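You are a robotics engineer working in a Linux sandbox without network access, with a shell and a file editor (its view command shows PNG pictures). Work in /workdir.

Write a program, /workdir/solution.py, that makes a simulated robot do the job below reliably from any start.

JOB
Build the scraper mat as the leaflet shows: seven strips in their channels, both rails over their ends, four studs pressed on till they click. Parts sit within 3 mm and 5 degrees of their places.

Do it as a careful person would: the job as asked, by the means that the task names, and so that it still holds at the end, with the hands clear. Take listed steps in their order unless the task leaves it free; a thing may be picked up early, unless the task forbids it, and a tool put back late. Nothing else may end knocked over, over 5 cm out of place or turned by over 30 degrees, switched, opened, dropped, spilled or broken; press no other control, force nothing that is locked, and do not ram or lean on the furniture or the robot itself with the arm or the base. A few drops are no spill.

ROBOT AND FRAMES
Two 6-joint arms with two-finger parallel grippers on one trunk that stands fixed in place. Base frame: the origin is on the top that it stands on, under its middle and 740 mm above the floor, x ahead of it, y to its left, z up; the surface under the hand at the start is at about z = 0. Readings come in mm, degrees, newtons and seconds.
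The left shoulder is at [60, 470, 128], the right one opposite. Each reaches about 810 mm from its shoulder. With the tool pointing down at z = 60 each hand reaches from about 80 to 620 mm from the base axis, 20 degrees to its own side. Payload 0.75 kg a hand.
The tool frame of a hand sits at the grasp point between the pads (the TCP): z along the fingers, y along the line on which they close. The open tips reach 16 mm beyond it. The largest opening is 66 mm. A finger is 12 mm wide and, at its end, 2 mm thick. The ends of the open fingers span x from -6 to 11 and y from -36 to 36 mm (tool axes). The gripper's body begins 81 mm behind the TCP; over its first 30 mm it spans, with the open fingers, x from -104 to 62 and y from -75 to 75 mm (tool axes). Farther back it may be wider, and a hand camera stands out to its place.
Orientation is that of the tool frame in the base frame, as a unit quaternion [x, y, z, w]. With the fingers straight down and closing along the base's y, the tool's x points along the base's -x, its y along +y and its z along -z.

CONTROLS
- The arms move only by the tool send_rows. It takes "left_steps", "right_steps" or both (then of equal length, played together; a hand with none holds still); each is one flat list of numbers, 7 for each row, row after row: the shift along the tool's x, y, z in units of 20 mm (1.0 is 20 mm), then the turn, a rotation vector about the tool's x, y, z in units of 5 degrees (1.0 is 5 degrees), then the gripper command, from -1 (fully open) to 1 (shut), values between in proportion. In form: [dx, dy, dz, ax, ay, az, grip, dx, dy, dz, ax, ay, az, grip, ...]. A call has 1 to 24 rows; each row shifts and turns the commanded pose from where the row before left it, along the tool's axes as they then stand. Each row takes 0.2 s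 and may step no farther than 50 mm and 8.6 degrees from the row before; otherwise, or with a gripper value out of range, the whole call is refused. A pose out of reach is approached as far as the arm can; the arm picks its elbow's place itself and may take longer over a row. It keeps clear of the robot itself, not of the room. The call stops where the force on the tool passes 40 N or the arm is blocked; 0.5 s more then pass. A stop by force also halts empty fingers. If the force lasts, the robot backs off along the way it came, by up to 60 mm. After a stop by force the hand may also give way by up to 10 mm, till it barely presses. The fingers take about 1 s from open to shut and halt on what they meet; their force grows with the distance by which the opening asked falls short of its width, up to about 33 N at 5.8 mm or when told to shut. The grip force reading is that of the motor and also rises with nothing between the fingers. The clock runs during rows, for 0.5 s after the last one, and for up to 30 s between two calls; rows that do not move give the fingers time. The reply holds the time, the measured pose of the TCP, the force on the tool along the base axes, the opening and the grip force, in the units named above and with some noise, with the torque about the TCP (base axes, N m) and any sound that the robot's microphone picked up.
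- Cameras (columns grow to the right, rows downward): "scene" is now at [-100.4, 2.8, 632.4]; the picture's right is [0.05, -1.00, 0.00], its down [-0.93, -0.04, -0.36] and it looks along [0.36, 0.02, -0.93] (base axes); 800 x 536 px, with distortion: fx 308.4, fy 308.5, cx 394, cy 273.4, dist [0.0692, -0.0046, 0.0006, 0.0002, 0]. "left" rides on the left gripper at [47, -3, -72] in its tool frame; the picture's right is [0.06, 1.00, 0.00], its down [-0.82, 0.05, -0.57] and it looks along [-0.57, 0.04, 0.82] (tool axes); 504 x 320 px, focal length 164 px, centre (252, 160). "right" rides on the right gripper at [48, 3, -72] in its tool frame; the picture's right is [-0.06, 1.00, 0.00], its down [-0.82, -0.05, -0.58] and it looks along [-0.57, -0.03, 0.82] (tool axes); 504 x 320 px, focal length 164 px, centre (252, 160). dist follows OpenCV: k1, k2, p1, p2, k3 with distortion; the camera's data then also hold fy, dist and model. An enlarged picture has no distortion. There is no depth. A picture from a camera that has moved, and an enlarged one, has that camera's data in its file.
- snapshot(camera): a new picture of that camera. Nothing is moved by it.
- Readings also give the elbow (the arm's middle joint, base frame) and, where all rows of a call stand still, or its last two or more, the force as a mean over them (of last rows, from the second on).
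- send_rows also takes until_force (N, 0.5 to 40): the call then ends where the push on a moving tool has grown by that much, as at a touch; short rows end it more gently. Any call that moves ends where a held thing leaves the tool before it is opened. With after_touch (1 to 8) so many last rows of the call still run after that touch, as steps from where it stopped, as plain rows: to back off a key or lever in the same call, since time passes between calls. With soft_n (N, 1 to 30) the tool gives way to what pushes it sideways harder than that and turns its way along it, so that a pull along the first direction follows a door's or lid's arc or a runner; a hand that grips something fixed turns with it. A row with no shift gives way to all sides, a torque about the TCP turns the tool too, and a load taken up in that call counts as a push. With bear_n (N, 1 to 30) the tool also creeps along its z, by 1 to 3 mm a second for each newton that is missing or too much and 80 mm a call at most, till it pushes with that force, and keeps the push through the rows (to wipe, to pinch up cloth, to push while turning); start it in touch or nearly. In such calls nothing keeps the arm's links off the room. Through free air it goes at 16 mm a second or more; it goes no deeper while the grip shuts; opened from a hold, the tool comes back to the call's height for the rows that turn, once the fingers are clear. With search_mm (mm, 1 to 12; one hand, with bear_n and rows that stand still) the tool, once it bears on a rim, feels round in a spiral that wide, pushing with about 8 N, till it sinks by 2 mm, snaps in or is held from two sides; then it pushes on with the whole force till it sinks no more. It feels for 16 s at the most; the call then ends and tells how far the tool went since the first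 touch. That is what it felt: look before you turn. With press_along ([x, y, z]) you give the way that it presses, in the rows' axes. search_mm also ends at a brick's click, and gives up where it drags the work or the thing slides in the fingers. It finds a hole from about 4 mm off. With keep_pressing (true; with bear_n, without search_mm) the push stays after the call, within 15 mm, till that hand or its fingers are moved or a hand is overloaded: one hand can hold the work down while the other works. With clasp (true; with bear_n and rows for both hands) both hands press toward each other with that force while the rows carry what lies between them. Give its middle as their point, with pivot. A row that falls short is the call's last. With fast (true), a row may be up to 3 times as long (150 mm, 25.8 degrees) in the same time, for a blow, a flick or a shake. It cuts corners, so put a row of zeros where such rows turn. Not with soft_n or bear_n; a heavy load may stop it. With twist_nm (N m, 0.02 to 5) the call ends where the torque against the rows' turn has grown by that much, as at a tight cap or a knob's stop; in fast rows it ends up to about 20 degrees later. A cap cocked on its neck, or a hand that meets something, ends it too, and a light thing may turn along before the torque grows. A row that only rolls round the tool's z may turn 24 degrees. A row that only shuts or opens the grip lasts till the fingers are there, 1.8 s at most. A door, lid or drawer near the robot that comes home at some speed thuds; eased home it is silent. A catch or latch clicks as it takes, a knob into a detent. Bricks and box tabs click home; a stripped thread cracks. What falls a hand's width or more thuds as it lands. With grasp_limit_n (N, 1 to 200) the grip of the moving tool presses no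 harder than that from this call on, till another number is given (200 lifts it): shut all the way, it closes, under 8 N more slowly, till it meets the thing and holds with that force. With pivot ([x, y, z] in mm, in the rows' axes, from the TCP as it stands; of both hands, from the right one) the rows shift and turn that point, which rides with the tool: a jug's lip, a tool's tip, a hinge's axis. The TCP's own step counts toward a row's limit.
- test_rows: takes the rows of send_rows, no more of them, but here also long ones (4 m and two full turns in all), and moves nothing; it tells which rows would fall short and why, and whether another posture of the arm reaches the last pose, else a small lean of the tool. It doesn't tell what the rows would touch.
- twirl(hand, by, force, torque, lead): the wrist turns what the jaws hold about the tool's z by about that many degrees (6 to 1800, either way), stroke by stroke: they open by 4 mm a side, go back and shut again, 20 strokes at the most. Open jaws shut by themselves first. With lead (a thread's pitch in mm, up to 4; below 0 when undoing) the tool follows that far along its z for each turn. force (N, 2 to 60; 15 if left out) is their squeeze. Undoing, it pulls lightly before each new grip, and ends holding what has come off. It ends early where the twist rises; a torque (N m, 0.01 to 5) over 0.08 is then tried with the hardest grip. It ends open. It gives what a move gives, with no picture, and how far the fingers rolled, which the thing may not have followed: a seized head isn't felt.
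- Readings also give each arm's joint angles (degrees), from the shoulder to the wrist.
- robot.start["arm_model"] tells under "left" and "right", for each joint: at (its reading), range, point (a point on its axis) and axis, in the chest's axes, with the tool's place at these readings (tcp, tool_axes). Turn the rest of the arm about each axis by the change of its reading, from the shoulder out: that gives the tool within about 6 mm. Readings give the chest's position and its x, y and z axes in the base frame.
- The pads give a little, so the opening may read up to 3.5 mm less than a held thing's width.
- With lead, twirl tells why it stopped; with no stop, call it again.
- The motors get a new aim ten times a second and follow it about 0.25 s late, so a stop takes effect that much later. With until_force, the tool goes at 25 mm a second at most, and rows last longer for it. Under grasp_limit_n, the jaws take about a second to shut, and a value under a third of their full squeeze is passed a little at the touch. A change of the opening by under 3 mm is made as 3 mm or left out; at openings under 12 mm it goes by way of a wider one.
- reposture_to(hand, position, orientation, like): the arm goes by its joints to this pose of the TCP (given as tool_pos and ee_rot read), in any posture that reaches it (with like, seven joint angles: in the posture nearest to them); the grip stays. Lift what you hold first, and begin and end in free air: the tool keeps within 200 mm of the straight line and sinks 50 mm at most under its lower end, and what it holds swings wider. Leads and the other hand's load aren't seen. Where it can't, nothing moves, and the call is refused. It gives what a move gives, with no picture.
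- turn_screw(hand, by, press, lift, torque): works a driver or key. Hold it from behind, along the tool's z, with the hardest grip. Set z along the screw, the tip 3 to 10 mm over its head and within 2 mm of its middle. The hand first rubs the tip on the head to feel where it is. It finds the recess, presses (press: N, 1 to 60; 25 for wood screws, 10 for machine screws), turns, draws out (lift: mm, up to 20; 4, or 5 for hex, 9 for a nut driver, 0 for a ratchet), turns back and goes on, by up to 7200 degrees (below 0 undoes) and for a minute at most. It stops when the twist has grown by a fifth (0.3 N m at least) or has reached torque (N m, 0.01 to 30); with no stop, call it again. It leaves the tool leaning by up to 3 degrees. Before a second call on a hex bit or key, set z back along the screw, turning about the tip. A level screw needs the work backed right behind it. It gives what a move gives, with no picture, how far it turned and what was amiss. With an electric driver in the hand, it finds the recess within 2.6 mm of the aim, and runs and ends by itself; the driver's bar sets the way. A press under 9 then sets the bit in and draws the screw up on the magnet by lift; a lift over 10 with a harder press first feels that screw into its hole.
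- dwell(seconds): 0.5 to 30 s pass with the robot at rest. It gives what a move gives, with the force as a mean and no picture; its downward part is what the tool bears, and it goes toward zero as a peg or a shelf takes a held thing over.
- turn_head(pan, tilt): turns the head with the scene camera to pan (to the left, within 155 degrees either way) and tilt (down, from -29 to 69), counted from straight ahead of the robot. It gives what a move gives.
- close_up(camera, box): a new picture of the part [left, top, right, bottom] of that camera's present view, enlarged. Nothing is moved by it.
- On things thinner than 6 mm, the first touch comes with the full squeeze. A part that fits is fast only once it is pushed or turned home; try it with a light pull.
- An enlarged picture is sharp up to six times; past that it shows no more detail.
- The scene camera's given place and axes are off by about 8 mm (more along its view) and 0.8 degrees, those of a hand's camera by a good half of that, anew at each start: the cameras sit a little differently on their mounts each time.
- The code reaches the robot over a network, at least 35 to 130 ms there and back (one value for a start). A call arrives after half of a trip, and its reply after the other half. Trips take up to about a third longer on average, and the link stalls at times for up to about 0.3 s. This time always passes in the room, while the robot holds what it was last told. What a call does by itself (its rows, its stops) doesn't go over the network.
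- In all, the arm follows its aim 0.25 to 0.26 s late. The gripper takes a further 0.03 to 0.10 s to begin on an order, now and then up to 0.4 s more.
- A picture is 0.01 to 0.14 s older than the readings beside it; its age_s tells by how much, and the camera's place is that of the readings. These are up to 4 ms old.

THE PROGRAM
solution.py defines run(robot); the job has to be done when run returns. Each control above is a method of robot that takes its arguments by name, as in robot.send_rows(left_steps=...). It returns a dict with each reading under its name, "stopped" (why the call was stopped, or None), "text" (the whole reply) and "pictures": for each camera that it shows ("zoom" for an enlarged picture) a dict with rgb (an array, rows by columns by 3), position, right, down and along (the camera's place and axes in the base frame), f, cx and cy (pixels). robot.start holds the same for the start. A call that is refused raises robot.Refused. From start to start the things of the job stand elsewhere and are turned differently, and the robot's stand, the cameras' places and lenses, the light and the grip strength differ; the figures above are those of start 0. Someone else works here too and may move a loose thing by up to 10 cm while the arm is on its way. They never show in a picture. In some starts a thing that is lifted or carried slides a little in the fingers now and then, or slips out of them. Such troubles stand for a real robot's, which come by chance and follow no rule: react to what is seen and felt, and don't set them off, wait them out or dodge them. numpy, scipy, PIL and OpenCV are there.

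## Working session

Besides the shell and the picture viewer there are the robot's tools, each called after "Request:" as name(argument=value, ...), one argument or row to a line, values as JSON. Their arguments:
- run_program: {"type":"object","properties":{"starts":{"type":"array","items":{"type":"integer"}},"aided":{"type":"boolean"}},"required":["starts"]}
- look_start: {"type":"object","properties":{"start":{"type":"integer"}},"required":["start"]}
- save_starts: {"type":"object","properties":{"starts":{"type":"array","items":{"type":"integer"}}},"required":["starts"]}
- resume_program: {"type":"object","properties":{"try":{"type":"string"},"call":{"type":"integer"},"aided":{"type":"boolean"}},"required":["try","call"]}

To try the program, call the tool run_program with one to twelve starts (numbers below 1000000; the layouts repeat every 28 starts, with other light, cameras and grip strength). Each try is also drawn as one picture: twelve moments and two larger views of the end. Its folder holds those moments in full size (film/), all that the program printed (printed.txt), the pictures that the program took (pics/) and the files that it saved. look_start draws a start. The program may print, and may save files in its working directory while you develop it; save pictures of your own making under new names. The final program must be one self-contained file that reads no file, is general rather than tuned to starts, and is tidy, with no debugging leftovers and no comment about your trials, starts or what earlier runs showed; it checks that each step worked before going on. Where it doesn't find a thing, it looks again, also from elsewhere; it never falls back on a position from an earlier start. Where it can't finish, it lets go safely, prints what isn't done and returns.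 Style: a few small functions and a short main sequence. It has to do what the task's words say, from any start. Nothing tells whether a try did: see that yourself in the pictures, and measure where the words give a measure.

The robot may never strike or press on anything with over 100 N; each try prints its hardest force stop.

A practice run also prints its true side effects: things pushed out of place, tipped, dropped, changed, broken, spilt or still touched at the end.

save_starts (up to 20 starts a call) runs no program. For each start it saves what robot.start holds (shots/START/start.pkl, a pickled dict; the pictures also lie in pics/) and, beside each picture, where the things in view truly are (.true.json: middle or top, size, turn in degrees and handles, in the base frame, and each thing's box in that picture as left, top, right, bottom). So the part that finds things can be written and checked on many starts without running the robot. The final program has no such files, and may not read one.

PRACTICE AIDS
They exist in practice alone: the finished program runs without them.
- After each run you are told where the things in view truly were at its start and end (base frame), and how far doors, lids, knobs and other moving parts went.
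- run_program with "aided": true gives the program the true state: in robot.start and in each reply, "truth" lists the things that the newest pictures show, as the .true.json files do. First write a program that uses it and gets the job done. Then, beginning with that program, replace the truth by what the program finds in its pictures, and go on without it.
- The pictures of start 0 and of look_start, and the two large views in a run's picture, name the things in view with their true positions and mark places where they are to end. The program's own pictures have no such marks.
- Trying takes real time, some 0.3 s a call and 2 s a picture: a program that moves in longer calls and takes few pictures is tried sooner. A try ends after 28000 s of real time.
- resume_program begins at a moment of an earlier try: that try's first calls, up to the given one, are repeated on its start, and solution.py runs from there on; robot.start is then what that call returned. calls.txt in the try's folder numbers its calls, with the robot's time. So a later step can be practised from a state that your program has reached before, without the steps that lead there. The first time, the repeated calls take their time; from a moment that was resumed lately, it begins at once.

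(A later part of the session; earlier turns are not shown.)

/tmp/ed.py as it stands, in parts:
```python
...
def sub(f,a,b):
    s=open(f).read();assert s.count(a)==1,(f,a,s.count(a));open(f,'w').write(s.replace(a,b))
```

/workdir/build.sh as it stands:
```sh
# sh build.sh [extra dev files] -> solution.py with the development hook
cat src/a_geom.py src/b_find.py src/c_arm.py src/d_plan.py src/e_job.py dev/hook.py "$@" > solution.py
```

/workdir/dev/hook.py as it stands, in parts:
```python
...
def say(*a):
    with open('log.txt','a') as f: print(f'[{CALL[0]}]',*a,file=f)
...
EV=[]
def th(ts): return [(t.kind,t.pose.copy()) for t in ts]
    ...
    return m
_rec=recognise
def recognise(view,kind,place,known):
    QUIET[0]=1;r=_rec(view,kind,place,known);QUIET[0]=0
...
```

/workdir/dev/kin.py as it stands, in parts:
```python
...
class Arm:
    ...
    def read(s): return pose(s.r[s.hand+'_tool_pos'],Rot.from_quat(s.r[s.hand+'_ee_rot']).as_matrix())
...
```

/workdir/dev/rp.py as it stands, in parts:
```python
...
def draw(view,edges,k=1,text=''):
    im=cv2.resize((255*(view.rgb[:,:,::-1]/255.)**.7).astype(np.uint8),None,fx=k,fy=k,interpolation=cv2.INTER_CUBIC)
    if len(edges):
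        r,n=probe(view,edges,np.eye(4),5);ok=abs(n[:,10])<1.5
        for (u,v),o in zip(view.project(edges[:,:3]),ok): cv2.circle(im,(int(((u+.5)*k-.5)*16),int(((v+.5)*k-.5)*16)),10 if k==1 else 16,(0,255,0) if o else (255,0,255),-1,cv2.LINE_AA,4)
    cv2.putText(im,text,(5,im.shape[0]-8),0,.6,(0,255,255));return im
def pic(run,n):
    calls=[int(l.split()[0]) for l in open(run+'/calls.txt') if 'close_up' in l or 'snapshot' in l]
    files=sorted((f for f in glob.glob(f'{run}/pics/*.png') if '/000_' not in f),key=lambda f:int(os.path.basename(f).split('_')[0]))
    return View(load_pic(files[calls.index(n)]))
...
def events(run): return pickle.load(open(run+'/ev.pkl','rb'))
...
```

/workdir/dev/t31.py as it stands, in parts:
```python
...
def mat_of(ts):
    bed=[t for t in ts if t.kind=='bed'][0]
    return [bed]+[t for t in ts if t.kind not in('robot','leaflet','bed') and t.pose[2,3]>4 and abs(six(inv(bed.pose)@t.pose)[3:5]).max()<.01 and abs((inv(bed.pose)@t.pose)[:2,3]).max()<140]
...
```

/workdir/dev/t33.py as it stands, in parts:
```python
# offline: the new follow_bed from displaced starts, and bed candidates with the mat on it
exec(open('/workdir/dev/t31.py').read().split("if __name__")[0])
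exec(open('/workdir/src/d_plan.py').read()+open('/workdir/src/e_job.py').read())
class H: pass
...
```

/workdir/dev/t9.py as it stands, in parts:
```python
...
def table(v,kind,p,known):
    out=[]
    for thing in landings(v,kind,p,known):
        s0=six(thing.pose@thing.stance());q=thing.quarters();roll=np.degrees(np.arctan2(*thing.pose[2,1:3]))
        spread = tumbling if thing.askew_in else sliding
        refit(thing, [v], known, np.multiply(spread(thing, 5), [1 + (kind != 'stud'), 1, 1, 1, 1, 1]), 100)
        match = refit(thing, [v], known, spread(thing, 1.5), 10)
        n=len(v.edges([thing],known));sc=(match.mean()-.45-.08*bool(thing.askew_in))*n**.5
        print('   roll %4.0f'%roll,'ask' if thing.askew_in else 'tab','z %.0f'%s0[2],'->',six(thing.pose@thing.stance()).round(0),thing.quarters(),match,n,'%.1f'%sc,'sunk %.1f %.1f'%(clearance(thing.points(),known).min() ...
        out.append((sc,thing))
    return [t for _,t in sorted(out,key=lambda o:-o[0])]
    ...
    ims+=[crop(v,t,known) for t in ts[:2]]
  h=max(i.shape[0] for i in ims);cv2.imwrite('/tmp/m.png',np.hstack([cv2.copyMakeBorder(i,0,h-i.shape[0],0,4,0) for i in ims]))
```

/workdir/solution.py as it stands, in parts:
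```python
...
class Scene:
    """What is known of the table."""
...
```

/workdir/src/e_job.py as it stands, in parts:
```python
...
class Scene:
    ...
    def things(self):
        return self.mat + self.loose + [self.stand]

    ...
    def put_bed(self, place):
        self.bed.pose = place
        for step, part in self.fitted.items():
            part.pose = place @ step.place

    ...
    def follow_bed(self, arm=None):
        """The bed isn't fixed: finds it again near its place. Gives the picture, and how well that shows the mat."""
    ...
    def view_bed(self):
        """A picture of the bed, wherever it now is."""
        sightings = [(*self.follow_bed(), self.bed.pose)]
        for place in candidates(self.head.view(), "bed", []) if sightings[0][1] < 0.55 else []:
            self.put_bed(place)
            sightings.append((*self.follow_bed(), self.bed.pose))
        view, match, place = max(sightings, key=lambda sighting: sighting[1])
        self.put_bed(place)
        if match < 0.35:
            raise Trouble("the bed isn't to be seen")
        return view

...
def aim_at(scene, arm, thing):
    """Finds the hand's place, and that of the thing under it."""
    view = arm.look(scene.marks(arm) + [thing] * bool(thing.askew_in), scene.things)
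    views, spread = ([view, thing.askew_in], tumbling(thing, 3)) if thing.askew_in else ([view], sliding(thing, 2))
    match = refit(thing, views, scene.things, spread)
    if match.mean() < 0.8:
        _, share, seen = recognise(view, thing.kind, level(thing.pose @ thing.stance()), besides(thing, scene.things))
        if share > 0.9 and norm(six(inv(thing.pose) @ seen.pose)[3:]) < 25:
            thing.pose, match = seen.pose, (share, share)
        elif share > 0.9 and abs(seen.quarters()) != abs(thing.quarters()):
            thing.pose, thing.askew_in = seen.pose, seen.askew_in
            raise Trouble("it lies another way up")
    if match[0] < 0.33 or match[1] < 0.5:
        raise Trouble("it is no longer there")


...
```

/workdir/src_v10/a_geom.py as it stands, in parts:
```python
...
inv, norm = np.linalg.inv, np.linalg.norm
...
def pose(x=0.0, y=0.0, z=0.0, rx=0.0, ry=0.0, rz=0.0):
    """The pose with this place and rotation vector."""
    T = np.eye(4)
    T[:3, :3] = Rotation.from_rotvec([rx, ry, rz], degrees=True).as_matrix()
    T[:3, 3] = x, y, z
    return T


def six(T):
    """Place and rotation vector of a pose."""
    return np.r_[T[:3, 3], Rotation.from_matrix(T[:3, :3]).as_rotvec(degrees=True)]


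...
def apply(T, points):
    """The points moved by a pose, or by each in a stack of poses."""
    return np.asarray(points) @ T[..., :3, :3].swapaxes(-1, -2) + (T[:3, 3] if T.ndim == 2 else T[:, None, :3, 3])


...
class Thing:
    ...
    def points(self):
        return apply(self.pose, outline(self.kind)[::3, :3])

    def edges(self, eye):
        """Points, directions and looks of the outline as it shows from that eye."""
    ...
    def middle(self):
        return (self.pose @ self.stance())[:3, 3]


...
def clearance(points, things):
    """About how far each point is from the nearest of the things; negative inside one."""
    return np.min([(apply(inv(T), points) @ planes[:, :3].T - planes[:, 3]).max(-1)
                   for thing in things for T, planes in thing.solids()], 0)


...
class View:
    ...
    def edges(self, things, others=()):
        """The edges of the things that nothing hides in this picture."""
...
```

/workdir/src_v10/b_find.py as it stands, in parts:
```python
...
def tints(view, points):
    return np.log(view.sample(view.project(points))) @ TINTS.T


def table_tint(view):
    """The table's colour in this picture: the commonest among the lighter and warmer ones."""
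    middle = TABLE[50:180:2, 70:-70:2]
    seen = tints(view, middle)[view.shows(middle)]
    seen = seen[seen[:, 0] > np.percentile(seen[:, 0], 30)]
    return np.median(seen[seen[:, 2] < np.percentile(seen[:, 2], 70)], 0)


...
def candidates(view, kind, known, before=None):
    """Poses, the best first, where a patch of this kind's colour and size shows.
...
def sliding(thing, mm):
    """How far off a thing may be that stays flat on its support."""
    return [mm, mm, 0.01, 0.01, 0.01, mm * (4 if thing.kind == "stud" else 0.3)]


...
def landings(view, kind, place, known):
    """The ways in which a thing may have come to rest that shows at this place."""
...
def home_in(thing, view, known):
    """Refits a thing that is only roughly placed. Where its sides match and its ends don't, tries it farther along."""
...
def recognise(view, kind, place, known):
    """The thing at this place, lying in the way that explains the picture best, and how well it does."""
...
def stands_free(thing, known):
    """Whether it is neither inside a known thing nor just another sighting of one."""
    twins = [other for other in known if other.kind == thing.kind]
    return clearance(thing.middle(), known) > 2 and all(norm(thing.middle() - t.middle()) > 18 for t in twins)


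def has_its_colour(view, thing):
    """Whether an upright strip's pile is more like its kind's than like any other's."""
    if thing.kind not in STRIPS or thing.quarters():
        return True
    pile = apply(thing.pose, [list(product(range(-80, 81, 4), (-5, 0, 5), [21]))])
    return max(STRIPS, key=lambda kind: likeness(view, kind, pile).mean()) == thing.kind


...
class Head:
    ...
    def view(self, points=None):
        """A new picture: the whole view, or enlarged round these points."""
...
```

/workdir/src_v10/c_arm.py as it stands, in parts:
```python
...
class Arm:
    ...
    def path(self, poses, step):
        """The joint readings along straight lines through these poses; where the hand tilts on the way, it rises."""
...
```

```bash
cd /workdir; cat > /tmp/e.py <<'E'
exec(open('/tmp/ed.py').read())
sub('src/e_job.py','''        """A picture of the bed, wherever it now is."""
        sightings = [(*self.follow_bed(), self.bed.pose)]
        for place in candidates(self.head.view(), "bed", []) if sightings[0][1] < 0.55 else []:
            self.put_bed(place)
            sightings.append((*self.follow_bed(), self.bed.pose))
''','''        """A picture of the bed, wherever it now is. Once the green strip is in, that marks its middle."""
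        sightings = [(*self.follow_bed(), self.bed.pose)]
        if sightings[0][1] < 0.75:
            for place in candidates(self.head.view(), "green" if self.fitted else "bed", [])[:2]:
                self.put_bed(place)
                sightings.append((*self.follow_bed(), self.bed.pose))
''')
E
python3 /tmp/e.py
cat > /tmp/a.py <<'E'
exec(open('/workdir/dev/t33.py').read().split("if __name__")[0])
for run in ['runs/030_start77031','runs/030_start2347','runs/030_start1001','runs/030_start31415']:
    seen=set()
    for ev in [e for e in events(run) if e['what']=='candidates' and e['kind']!='bed' and not e['view'][2]]:
        ts=things(ev['others'])
        if not any(t.kind=='bed' for t in ts) or len(mat_of(ts)) in seen: continue
        seen.add(len(mat_of(ts)));c,p,s=ev['view'];v=pic(run,c);v.pose=p;T=mat_of(ts)[0].pose
        print('   cand',len(mat_of(ts)),[tuple(six(inv(T)@x)[[0,1,5]].round().astype(int).tolist()) for x in candidates(v,'green',[])])
run='runs/030_start90210'
ims=[]
for call in (513,517,519):
    ev=[e for e in events(run) if e['what']=='recognise' and e['call']==call][0]
    c,p,s=ev['view'];v=pic(run,c);v.pose=p;v.solids=s
    known=things(ev['others'])
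    for t in mat_of(known): t.pose=pose(-13.5,-.2)@t.pose
    for thing in landings(v,'rail',ev['place'],known):
        s0=six(thing.pose);m=home_in(thing,v,known)
        sunk = min(clearance(thing.points(), known).min(), thing.points()[:, 2].min())
        print(call,s0.round(0),'->',six(thing.pose).round(1),m.round(2),'sunk %.1f'%sunk,'free',stands_free(thing,known),len(v.edges([thing],known)))
    r=recognise(v,'rail',ev['place'],known);print(r[:2])
    if call==517 and r[2]: ims.append(draw(v,v.edges([r[2]],known),2)[380:640])
    if call==517:
        bed=[t for t in known if t.kind=='bed'][0];print(six(bed.pose))
        t=Thing('rail',bed.pose@pose(130,1,12,rz=-90)@pose(rx=-30)@pose(z=-4),v)
        ims.append(draw(v,v.edges([t],known),2)[380:640])
        m=home_in(t,v,known);print('true-ish',six(t.pose),m);ims.append(draw(v,v.edges([t],known),2)[380:640])
cv2.imwrite('/tmp/m.png',np.vstack(ims))
E
python3 /tmp/a.py
```

```text
Traceback (most recent call last):
  File "/tmp/a.py", line 1, in <module>
    exec(open('/workdir/dev/t33.py').read().split("if __name__")[0])
    ~~~~^^^^^^^^^^^^^^^^^^^^^^^^^^^^^^^^^^^^^^^^^^^^^^^^^^^^^^^^^^^^
  File "<string>", line 2
    exec(open('/workdir/dev/t31.py').read().split("
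                                                  ^
SyntaxError: unterminated string literal (detected at line 2)
```

View /tmp/m.png

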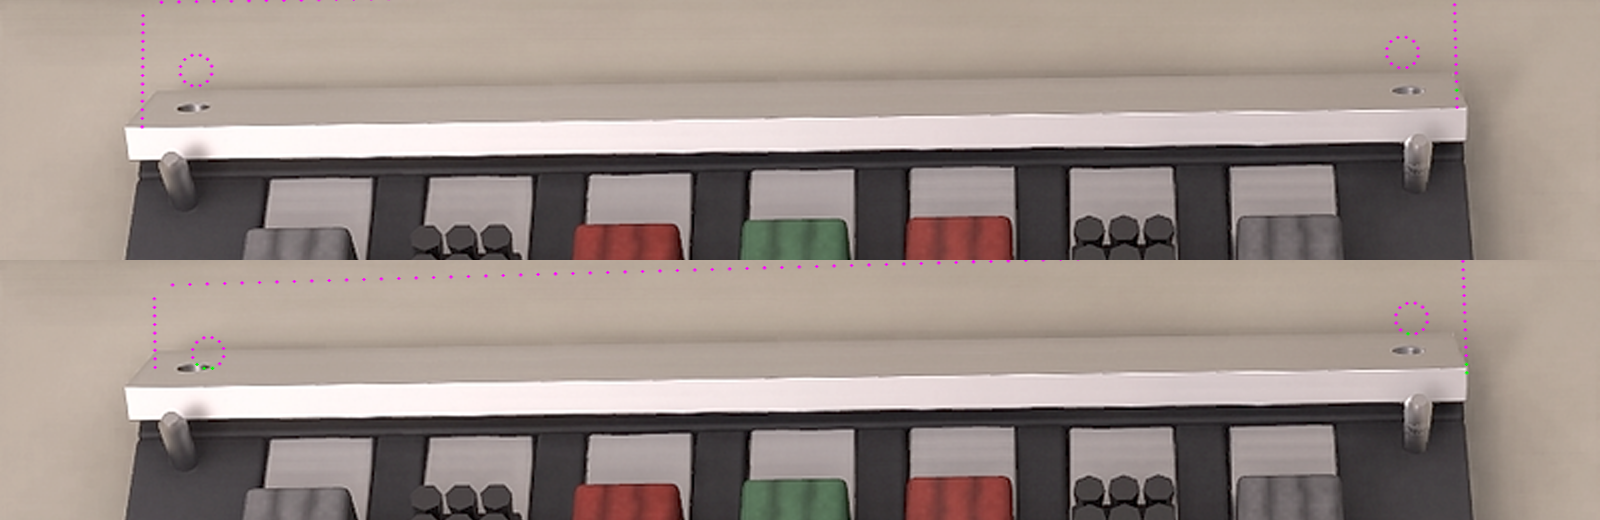

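```bash
cd /workdir; sed -i '1s/.*/exec(open("\/workdir\/dev\/t33.py").read().split("\\nif __name__")[0])/' /tmp/a.py; python3 /tmp/a.py
```

```text
   cand 1 [(-6, -312, 0)]
   cand 4 [(4, 0, 0), (88, 1, 0)]
   cand 5 [(4, 0, 0), (88, 1, 0)]
   cand 10 [(4, -1, 0), (88, 0, 0)]
   cand 11 [(4, -1, 0), (88, 0, 0)]
   cand 13 [(4, -1, 0), (88, 0, 0)]
   cand 1 [(261, -371, 53)]
   cand 3 [(1, -1, -1), (65, 3, -1)]
   cand 11 [(6, 3, -1), (66, 2, -1)]
   cand 1 [(-5, -311, 0)]
   cand 3 [(1, 0, 0), (57, 0, 0)]
   cand 11 [(6, 0, -1), (58, -1, -1)]
   cand 1 [(103, -482, -21)]
   cand 5 [(2, -1, 0), (54, 0, 0)]
   cand 10 [(6, -1, 0), (54, -1, 0)]
513 [452.  69.   0.   0.   0.  91.] -> [445.3  68.7  -0.   -0.    0.   90.9] [0.72 1.  ] sunk -3.0 free False 91
513 [444.  68.  10.   0.   0.  91.] -> [441.5  68.4   5.    3.    3.9  90.3] [0.67 0.74] sunk -5.2 free False 185
513 [443.  68.   9.  27.  28.  88.] -> [445.   44.1  13.   34.1  34.6  85.9] [0.1  0.71] sunk -1.2 free True 204
513 [435.  67.  19.  27.  28.  88.] -> [435.5  68.9  23.8  34.4  34.9  85.9] [0.31 0.76] sunk 2.0 free True 204
513 [439.  67.  19. -27. -28.  88.] -> [439.3  69.1   7.2 -25.1 -23.   87.8] [0.78 0.97] sunk -5.2 free False 112
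(np.float64(0.6165997679304955), np.float64(0.5331706187424683))
517 [455.  68.   0.   0.   0. -90.] -> [445.3  67.6  -0.   -0.   -0.  -89.1] [0.77 1.  ] sunk -3.0 free False 91
517 [446.  67.  10.   0.   0. -90.] -> [443.1  68.1   3.1  -4.1   2.5 -90. ] [0.79 0.76] sunk -5.2 free False 175
517 [441.  66.  19.  27. -27. -87.] -> [445.5  68.9  11.2  16.6 -18.8 -88.8] [0.62 0.61] sunk -5.2 free True 177
517 [445.  67.   9. -27.  27. -87.] -> [446.   69.9  13.1 -40.6  39.5 -83.2] [0.5  0.88] sunk -1.3 free True 150
517 [437.  66.  19. -27.  27. -87.] -> [437.8  70.5  22.5 -40.8  39.7 -83.1] [0.5  0.88] sunk -1.9 free True 152
(np.float64(2.4728653581759823), np.float64(0.69057586633417))
[327.14  66.47  -0.     0.    -0.     0.88]
true-ish [452.71  68.87   5.45 -40.04  39.29 -82.9 ] [1. 1.]
519 [225.  96.   0.   0.   0. -90.] -> [225.5  96.5   0.    0.    0.  -90. ] [0. 0.] sunk -3.0 free False 40
519 [221.  95.  10.   0.   0. -90.] -> [217.7  60.1  16.4  15.9 -15.2 -88.1] [0.69 0.8 ] sunk -0.3 free True 170
519 [219.  94.  19.  27. -27. -87.] -> [218.9  59.1  16.3  22.5 -21.1 -87.1] [0.63 0.82] sunk -3.1 free True 174
519 [214.  94.  19. -27.  27. -87.] -> [217.1  96.8  21.2 -26.   23.8 -87.7] [0.39 0.69] sunk -0.4 free True 204
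(np.float64(3.3409881936861696), np.float64(0.7462420972709709))
```

View /tmp/m.png

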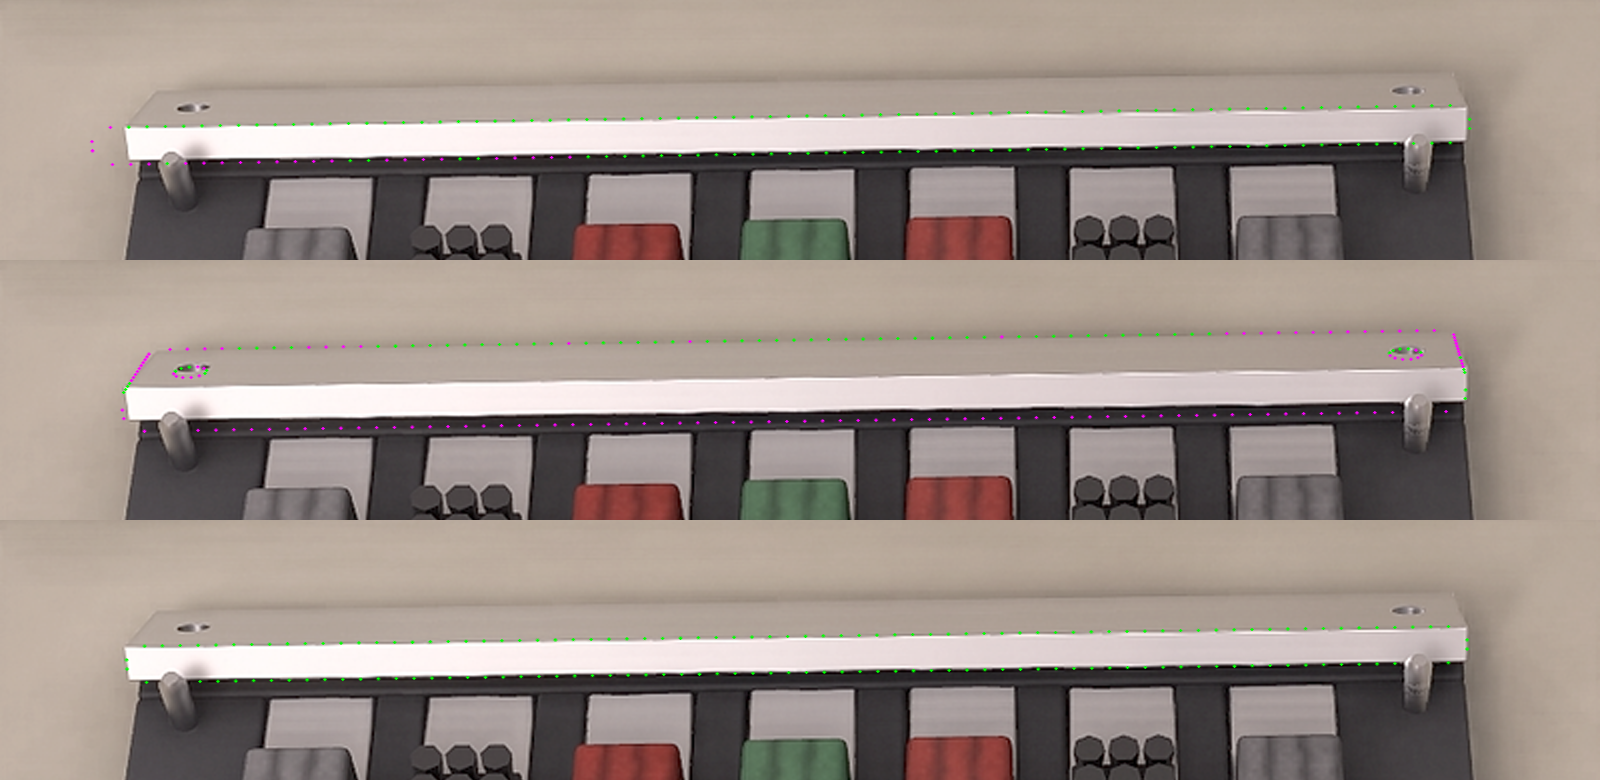

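```bash
cd /workdir; awk -F'[][]' '$2>=520 && $2<=600' runs/030_start90210/log.txt | grep -E 'refit rail|learn l 200|recognise.*rail \[.*q0|gap .* [1-9][0-9]\.[0-9] t' | grep -v '\-430' | cut -c1-150 | head -30; echo; grep -h -A12 'PICK.*askew' runs/02[2-9]*/log.txt runs/030*/log.txt | grep -E 'refit' | awk '{print $3,$5,$6}' | sort -k2,2n | awk '{print}' | head -24 | tr '\n' ';'
```

```text
[520]   recognise rail [224.  36. -90.] -> 0.1 0.50 rail [215.1  -3.3  14.1  22.8 -22.8 -87.1] q0 askew
[522]   learn l 200 match 0.84 0.56 921 shift [ 0.6 -0.2  1.1] [-0.12 -0.27  0.24] 
[522]   refit rail match 0.54 0.57 moved [ 1.   -1.92  4.88  5.21  0.36  0.12] at [205.2  56.8  27.3   7.3  -7.6 -89. ]
[525]   learn l 200 match 0.86 0.48 781 shift [ 0.8  0.7 -0.7] [0.14 0.17 0.14] 
[525]   refit rail match 0.55 0.52 moved [ 0.45 -0.07  0.57  0.42  0.26  0.08] at [205.   56.3  27.8   7.8  -7.7 -88.9]
[530]   l 1 at [204.1  74.5  32. ] off [-0.1  0.1 -0.9] [ 0.4 -0.3 -0.2] dq [ 0.2  0.2 -0.1 -0.5  0.2  0.3] F [-0.8  5.4  2.6] gap 0.0 26.2 t 767.9
[535]   refit rail match 0.44 0.28 moved [ 0.62  3.12 -0.    0.   -0.   -0.05] at [445.5  68.9  12.    0.   -0.   90.8]
[535]   refit rail match 0.60 0.66 moved [ -0.49   3.73 -10.76   4.85  -0.03   0.03] at [444.9  67.8   1.2   3.8   3.8  90.9]
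[538]   recognise rail [205.   56.3 -89.1] -> 1.3 0.62 rail [203.5  94.6  15.4 -41.3  40.5 -82.4] q0 askew
[544]   recognise rail [224.  96. -90.] -> 2.8 0.70 rail [207.1  57.7  26.8   3.5  -4.3 -89.3] q0 askew
[545]   recognise rail [224.  36. -90.] -> 0.4 0.52 rail [215.2  -3.1  13.7  21.1 -21.8 -87.4] q0 askew
[547]   learn l 200 match 0.88 0.47 821 shift [-0.7 -1.1  0.6] [-0.23 -0.34 -0.19] 
[547]   refit rail match 0.59 0.60 moved [-0.72  0.68 -1.06  1.29  1.14  0.39] at [208.2  58.4  21.8   5.4  -4.4 -88.8]
[550]   learn l 200 match 0.79 0.43 686 shift [ 1.   1.4 -1.3] [0.32 0.3  0.22] 
[550]   refit rail match 0.60 0.54 moved [ 0.59 -1.16  2.07 -2.03 -0.01  0.01] at [206.9  57.8  23.8   3.7  -2.9 -88.9]
[553]   l 1 at [208.4  57.6  29.2] off [ 0.9 -0.3  2. ] [-0.2  0.1 -0. ] dq [-0.2 -0.2 -0.1  0.3  0.1 -0.4] F [ 2.6 -7.  -3.5] gap 0.0 25.8 t 797.2
[558]   refit rail match 0.49 0.26 moved [ 0.68  3.1  -0.    0.   -0.    0.01] at [445.5  69.   12.    0.   -0.   90.9]
[558]   refit rail match 0.57 0.68 moved [  0.95   3.96 -10.72   3.37  -0.34   0.32] at [444.7  69.2   1.3   2.9   2.4  91.2]
[561]   recognise rail [206.9  57.8 -88.9] -> 1.1 0.57 rail [209.3  67.4  22.    5.4  -3.4 -88.6] q0 askew
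[567]   recognise rail [224.  96. -90.] -> 2.9 0.72 rail [207.2  57.5  26.9   4.   -4.6 -89.3] q0 askew
[568]   recognise rail [224.  36. -90.] -> 0.4 0.52 rail [215.2  -3.1  13.7  20.7 -21.3 -87.5] q0 askew
[570]   learn l 200 match 0.87 0.49 854 shift [-0.9 -0.8  1. ] [-0.24 -0.28 -0.  ] 
[570]   refit rail match 0.59 0.59 moved [-0.27  0.83 -1.87  0.76  0.47  0.17] at [208.5  57.8  21.2   5.   -4.8 -89. ]
[573]   learn l 200 match 0.82 0.42 685 shift [ 1.1 -0.   0.3] [-0.03  0.11  0.05] 
[573]   refit rail match 0.60 0.58 moved [-0.21 -0.8   1.78 -0.91  0.55  0.18] at [207.6  58.   22.8   4.7  -3.6 -88.9]
[577]   l 1 at [207.   57.   30.3] off [-0.2 -0.3  0.8] [-0.1 -0.2 -0. ] dq [ 0.1 -0.1  0.  -0.2  0.   0.2] F [ 2.5 -7.4 -3. ] gap 0.0 26.0 t 827.1
[582]   refit rail match 0.49 0.28 moved [ 0.61  3.17 -0.    0.   -0.   -0.06] at [445.5  68.9  12.    0.   -0.   90.8]
[582]   refit rail match 0.62 0.66 moved [ -0.52   3.73 -10.74   5.    -0.06   0.06] at [444.9  67.7   1.3   4.    3.9  90.9]
[585]   recognise rail [207.6  58.  -88.9] -> 0.7 0.56 rail [204.2  94.8  13.8 -41.2  40.4 -82.4] q0 askew
[591]   recognise rail [224.  96. -90.] -> 2.7 0.70 rail [207.5  57.8  26.6   4.6  -5.5 -89.3] q0 askew

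rail 0.40 0.71;rail 0.40 0.74;red 0.45 0.10;rail 0.49 0.57;rail 0.53 0.61;rail 0.54 0.57;rail 0.55 0.52;rail 0.58 0.55;rail 0.59 0.59;rail 0.59 0.59;rail 0.59 0.60;rail 0.60 0.54;rail 0.60 0.58;rail 0.62 0.59;rail 0.63 0.54;stud 0.75 0.95;green 0.77 0.87;green 0.78 0.80;rail 0.79 0.91;brush 0.81 0.90;stud 0.81 0.85;stud 0.82 0.96;green 0.83 0.89;rail 0.83 0.86;
```

```bash
cd /workdir; ls -d runs/0{2[4-9],30}*/ | wc -l; cat > /tmp/a.py <<'E'
exec(open('/workdir/dev/rp.py').read())
rows=[]
for run in sorted(glob.glob('runs/02[4-9]_*')+glob.glob('runs/030_*')):
    try: evs=events(run)
    except Exception: continue
    if not os.path.isdir(run+'/pics'): continue
    whole=None
    for ev in evs:
        if ev['what']=='candidates' and ev['kind']=='rail': whole=ev['view'];v=None
        if ev['what']=='recognise' and ev['kind']=='rail' and ev['found'] is not None and whole:
            try:
                if v is None: v=pic(run,whole[0]);v.pose=whole[1]
            except Exception: continue
            spine=apply(ev['found'],[[(x,0,8) for x in range(-130,131,4)]])
            b=(tints(v,spine)-table_tint(v))[...,0]
            line=[l for l in open(run+'/log.txt') if l.startswith(f"[{ev['call']}]   recognise rail")][0]
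            sc,m=map(float,line.split('->')[1].split()[:2])
            if m>.66 and sc>1.4: rows.append((round(float((b>-.5).mean()),2),round(float(np.percentile(b,25)),2),m,run[5:],ev['call'],six(ev['found'])[:3].round()))
rows.sort(key=lambda r:r[1])
print(len(rows))
for r in rows[:22]: print(*r)
E
timeout 560 python3 /tmp/a.py
```

```text
72
186
0.61 -1.1 0.72 030_start90210 567 [208.  58.  23.]
0.61 -1.09 0.7 030_start90210 544 [207.  58.  23.]
0.61 -1.09 0.69 030_start90210 613 [208.  58.  23.]
0.58 -1.09 0.72 030_start90210 636 [207.  58.  24.]
0.61 -1.08 0.69 030_start90210 519 [207.  58.  23.]
0.59 -1.08 0.7 030_start90210 591 [208.  58.  23.]
1.0 -0.2 1.0 025_start320 37 [ 187. -271.   -0.]
1.0 -0.2 1.0 028_start376 30 [ 168. -280.   -0.]
1.0 -0.2 1.0 030_start5119 37 [ 117. -169.   -0.]
1.0 -0.19 1.0 028_start387 30 [ 110. -175.   -0.]
1.0 -0.19 1.0 029_start404 35 [ 179. -271.   -0.]
1.0 -0.17 1.0 030_start2347 37 [  97. -163.   -0.]
1.0 -0.16 1.0 030_start24680 37 [ 184. -271.   -0.]
1.0 -0.15 1.0 026_start357 424 [ 292. -466.   -0.]
1.0 -0.14 1.0 028_start383 370 [ 377. -409.   -0.]
1.0 -0.12 1.0 025_start324 37 [146. -91.  -0.]
1.0 -0.12 0.91 028_start373 355 [460.   6.  19.]
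1.0 -0.12 1.0 028_start383 386 [ 387. -327.   -0.]
1.0 -0.12 1.0 029_start416 41 [ 204. -301.   -0.]
1.0 -0.12 1.0 030_start31415 30 [ 519. -344.   -0.]
1.0 -0.11 1.0 026_start357 37 [ 293. -467.   -0.]
1.0 -0.11 1.0 029_start408 30 [155. -94.  -0.]
```

```bash
cd /workdir; cat > /tmp/e.py <<'E'
exec(open('/tmp/ed.py').read())
sub('src/b_find.py','''    """Whether an upright strip's pile is more like its kind's than like any other's."""
''','''    """Whether a rail is bright all along, and an upright strip's pile more like its kind's than like any other's."""
    if thing.kind == "rail":
        spine = apply(thing.pose, [[(x, 0, 8) for x in range(-130, 131, 4)]])
        return ((tints(view, spine) - table_tint(view))[..., 0] > -0.5).mean() > 0.8
''')
sub('dev/hook.py','''_rec=recognise
''','''_fb=Scene.follow_bed
def _b(s,arm=None):
    T=s.bed.pose;ts=th(s.things);v,m=_fb(s,arm)
    say('  bed match %.2f'%m,'moved',np.array2string(six(inv(T)@s.bed.pose)[[0,1,5]],precision=2),'at',six(s.bed.pose)[[0,1,5]])
    EV.append(dict(what='refit',call=CALL[0],kind='bed',pose=T,views=[(v.call,v.pose,v.solids)],others=ts,spread=sliding(s.bed,2),tries=40))
    return v,m
Scene.follow_bed=_b
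_rec=recognise
''')
E
python3 /tmp/e.py; cp -r src src_v11; sh build.sh; python3 -c "import ast;ast.parse(open('solution.py').read())"; awk 'length>120' src/*.py; python3 -c "print([(s,s%28) for s in (60606,90210,421,434,437,442,446,451,455,459,466,472)])"
```

```text
[(60606, 14), (90210, 22), (421, 1), (434, 14), (437, 17), (442, 22), (446, 26), (451, 3), (455, 7), (459, 11), (466, 18), (472, 24)]
```

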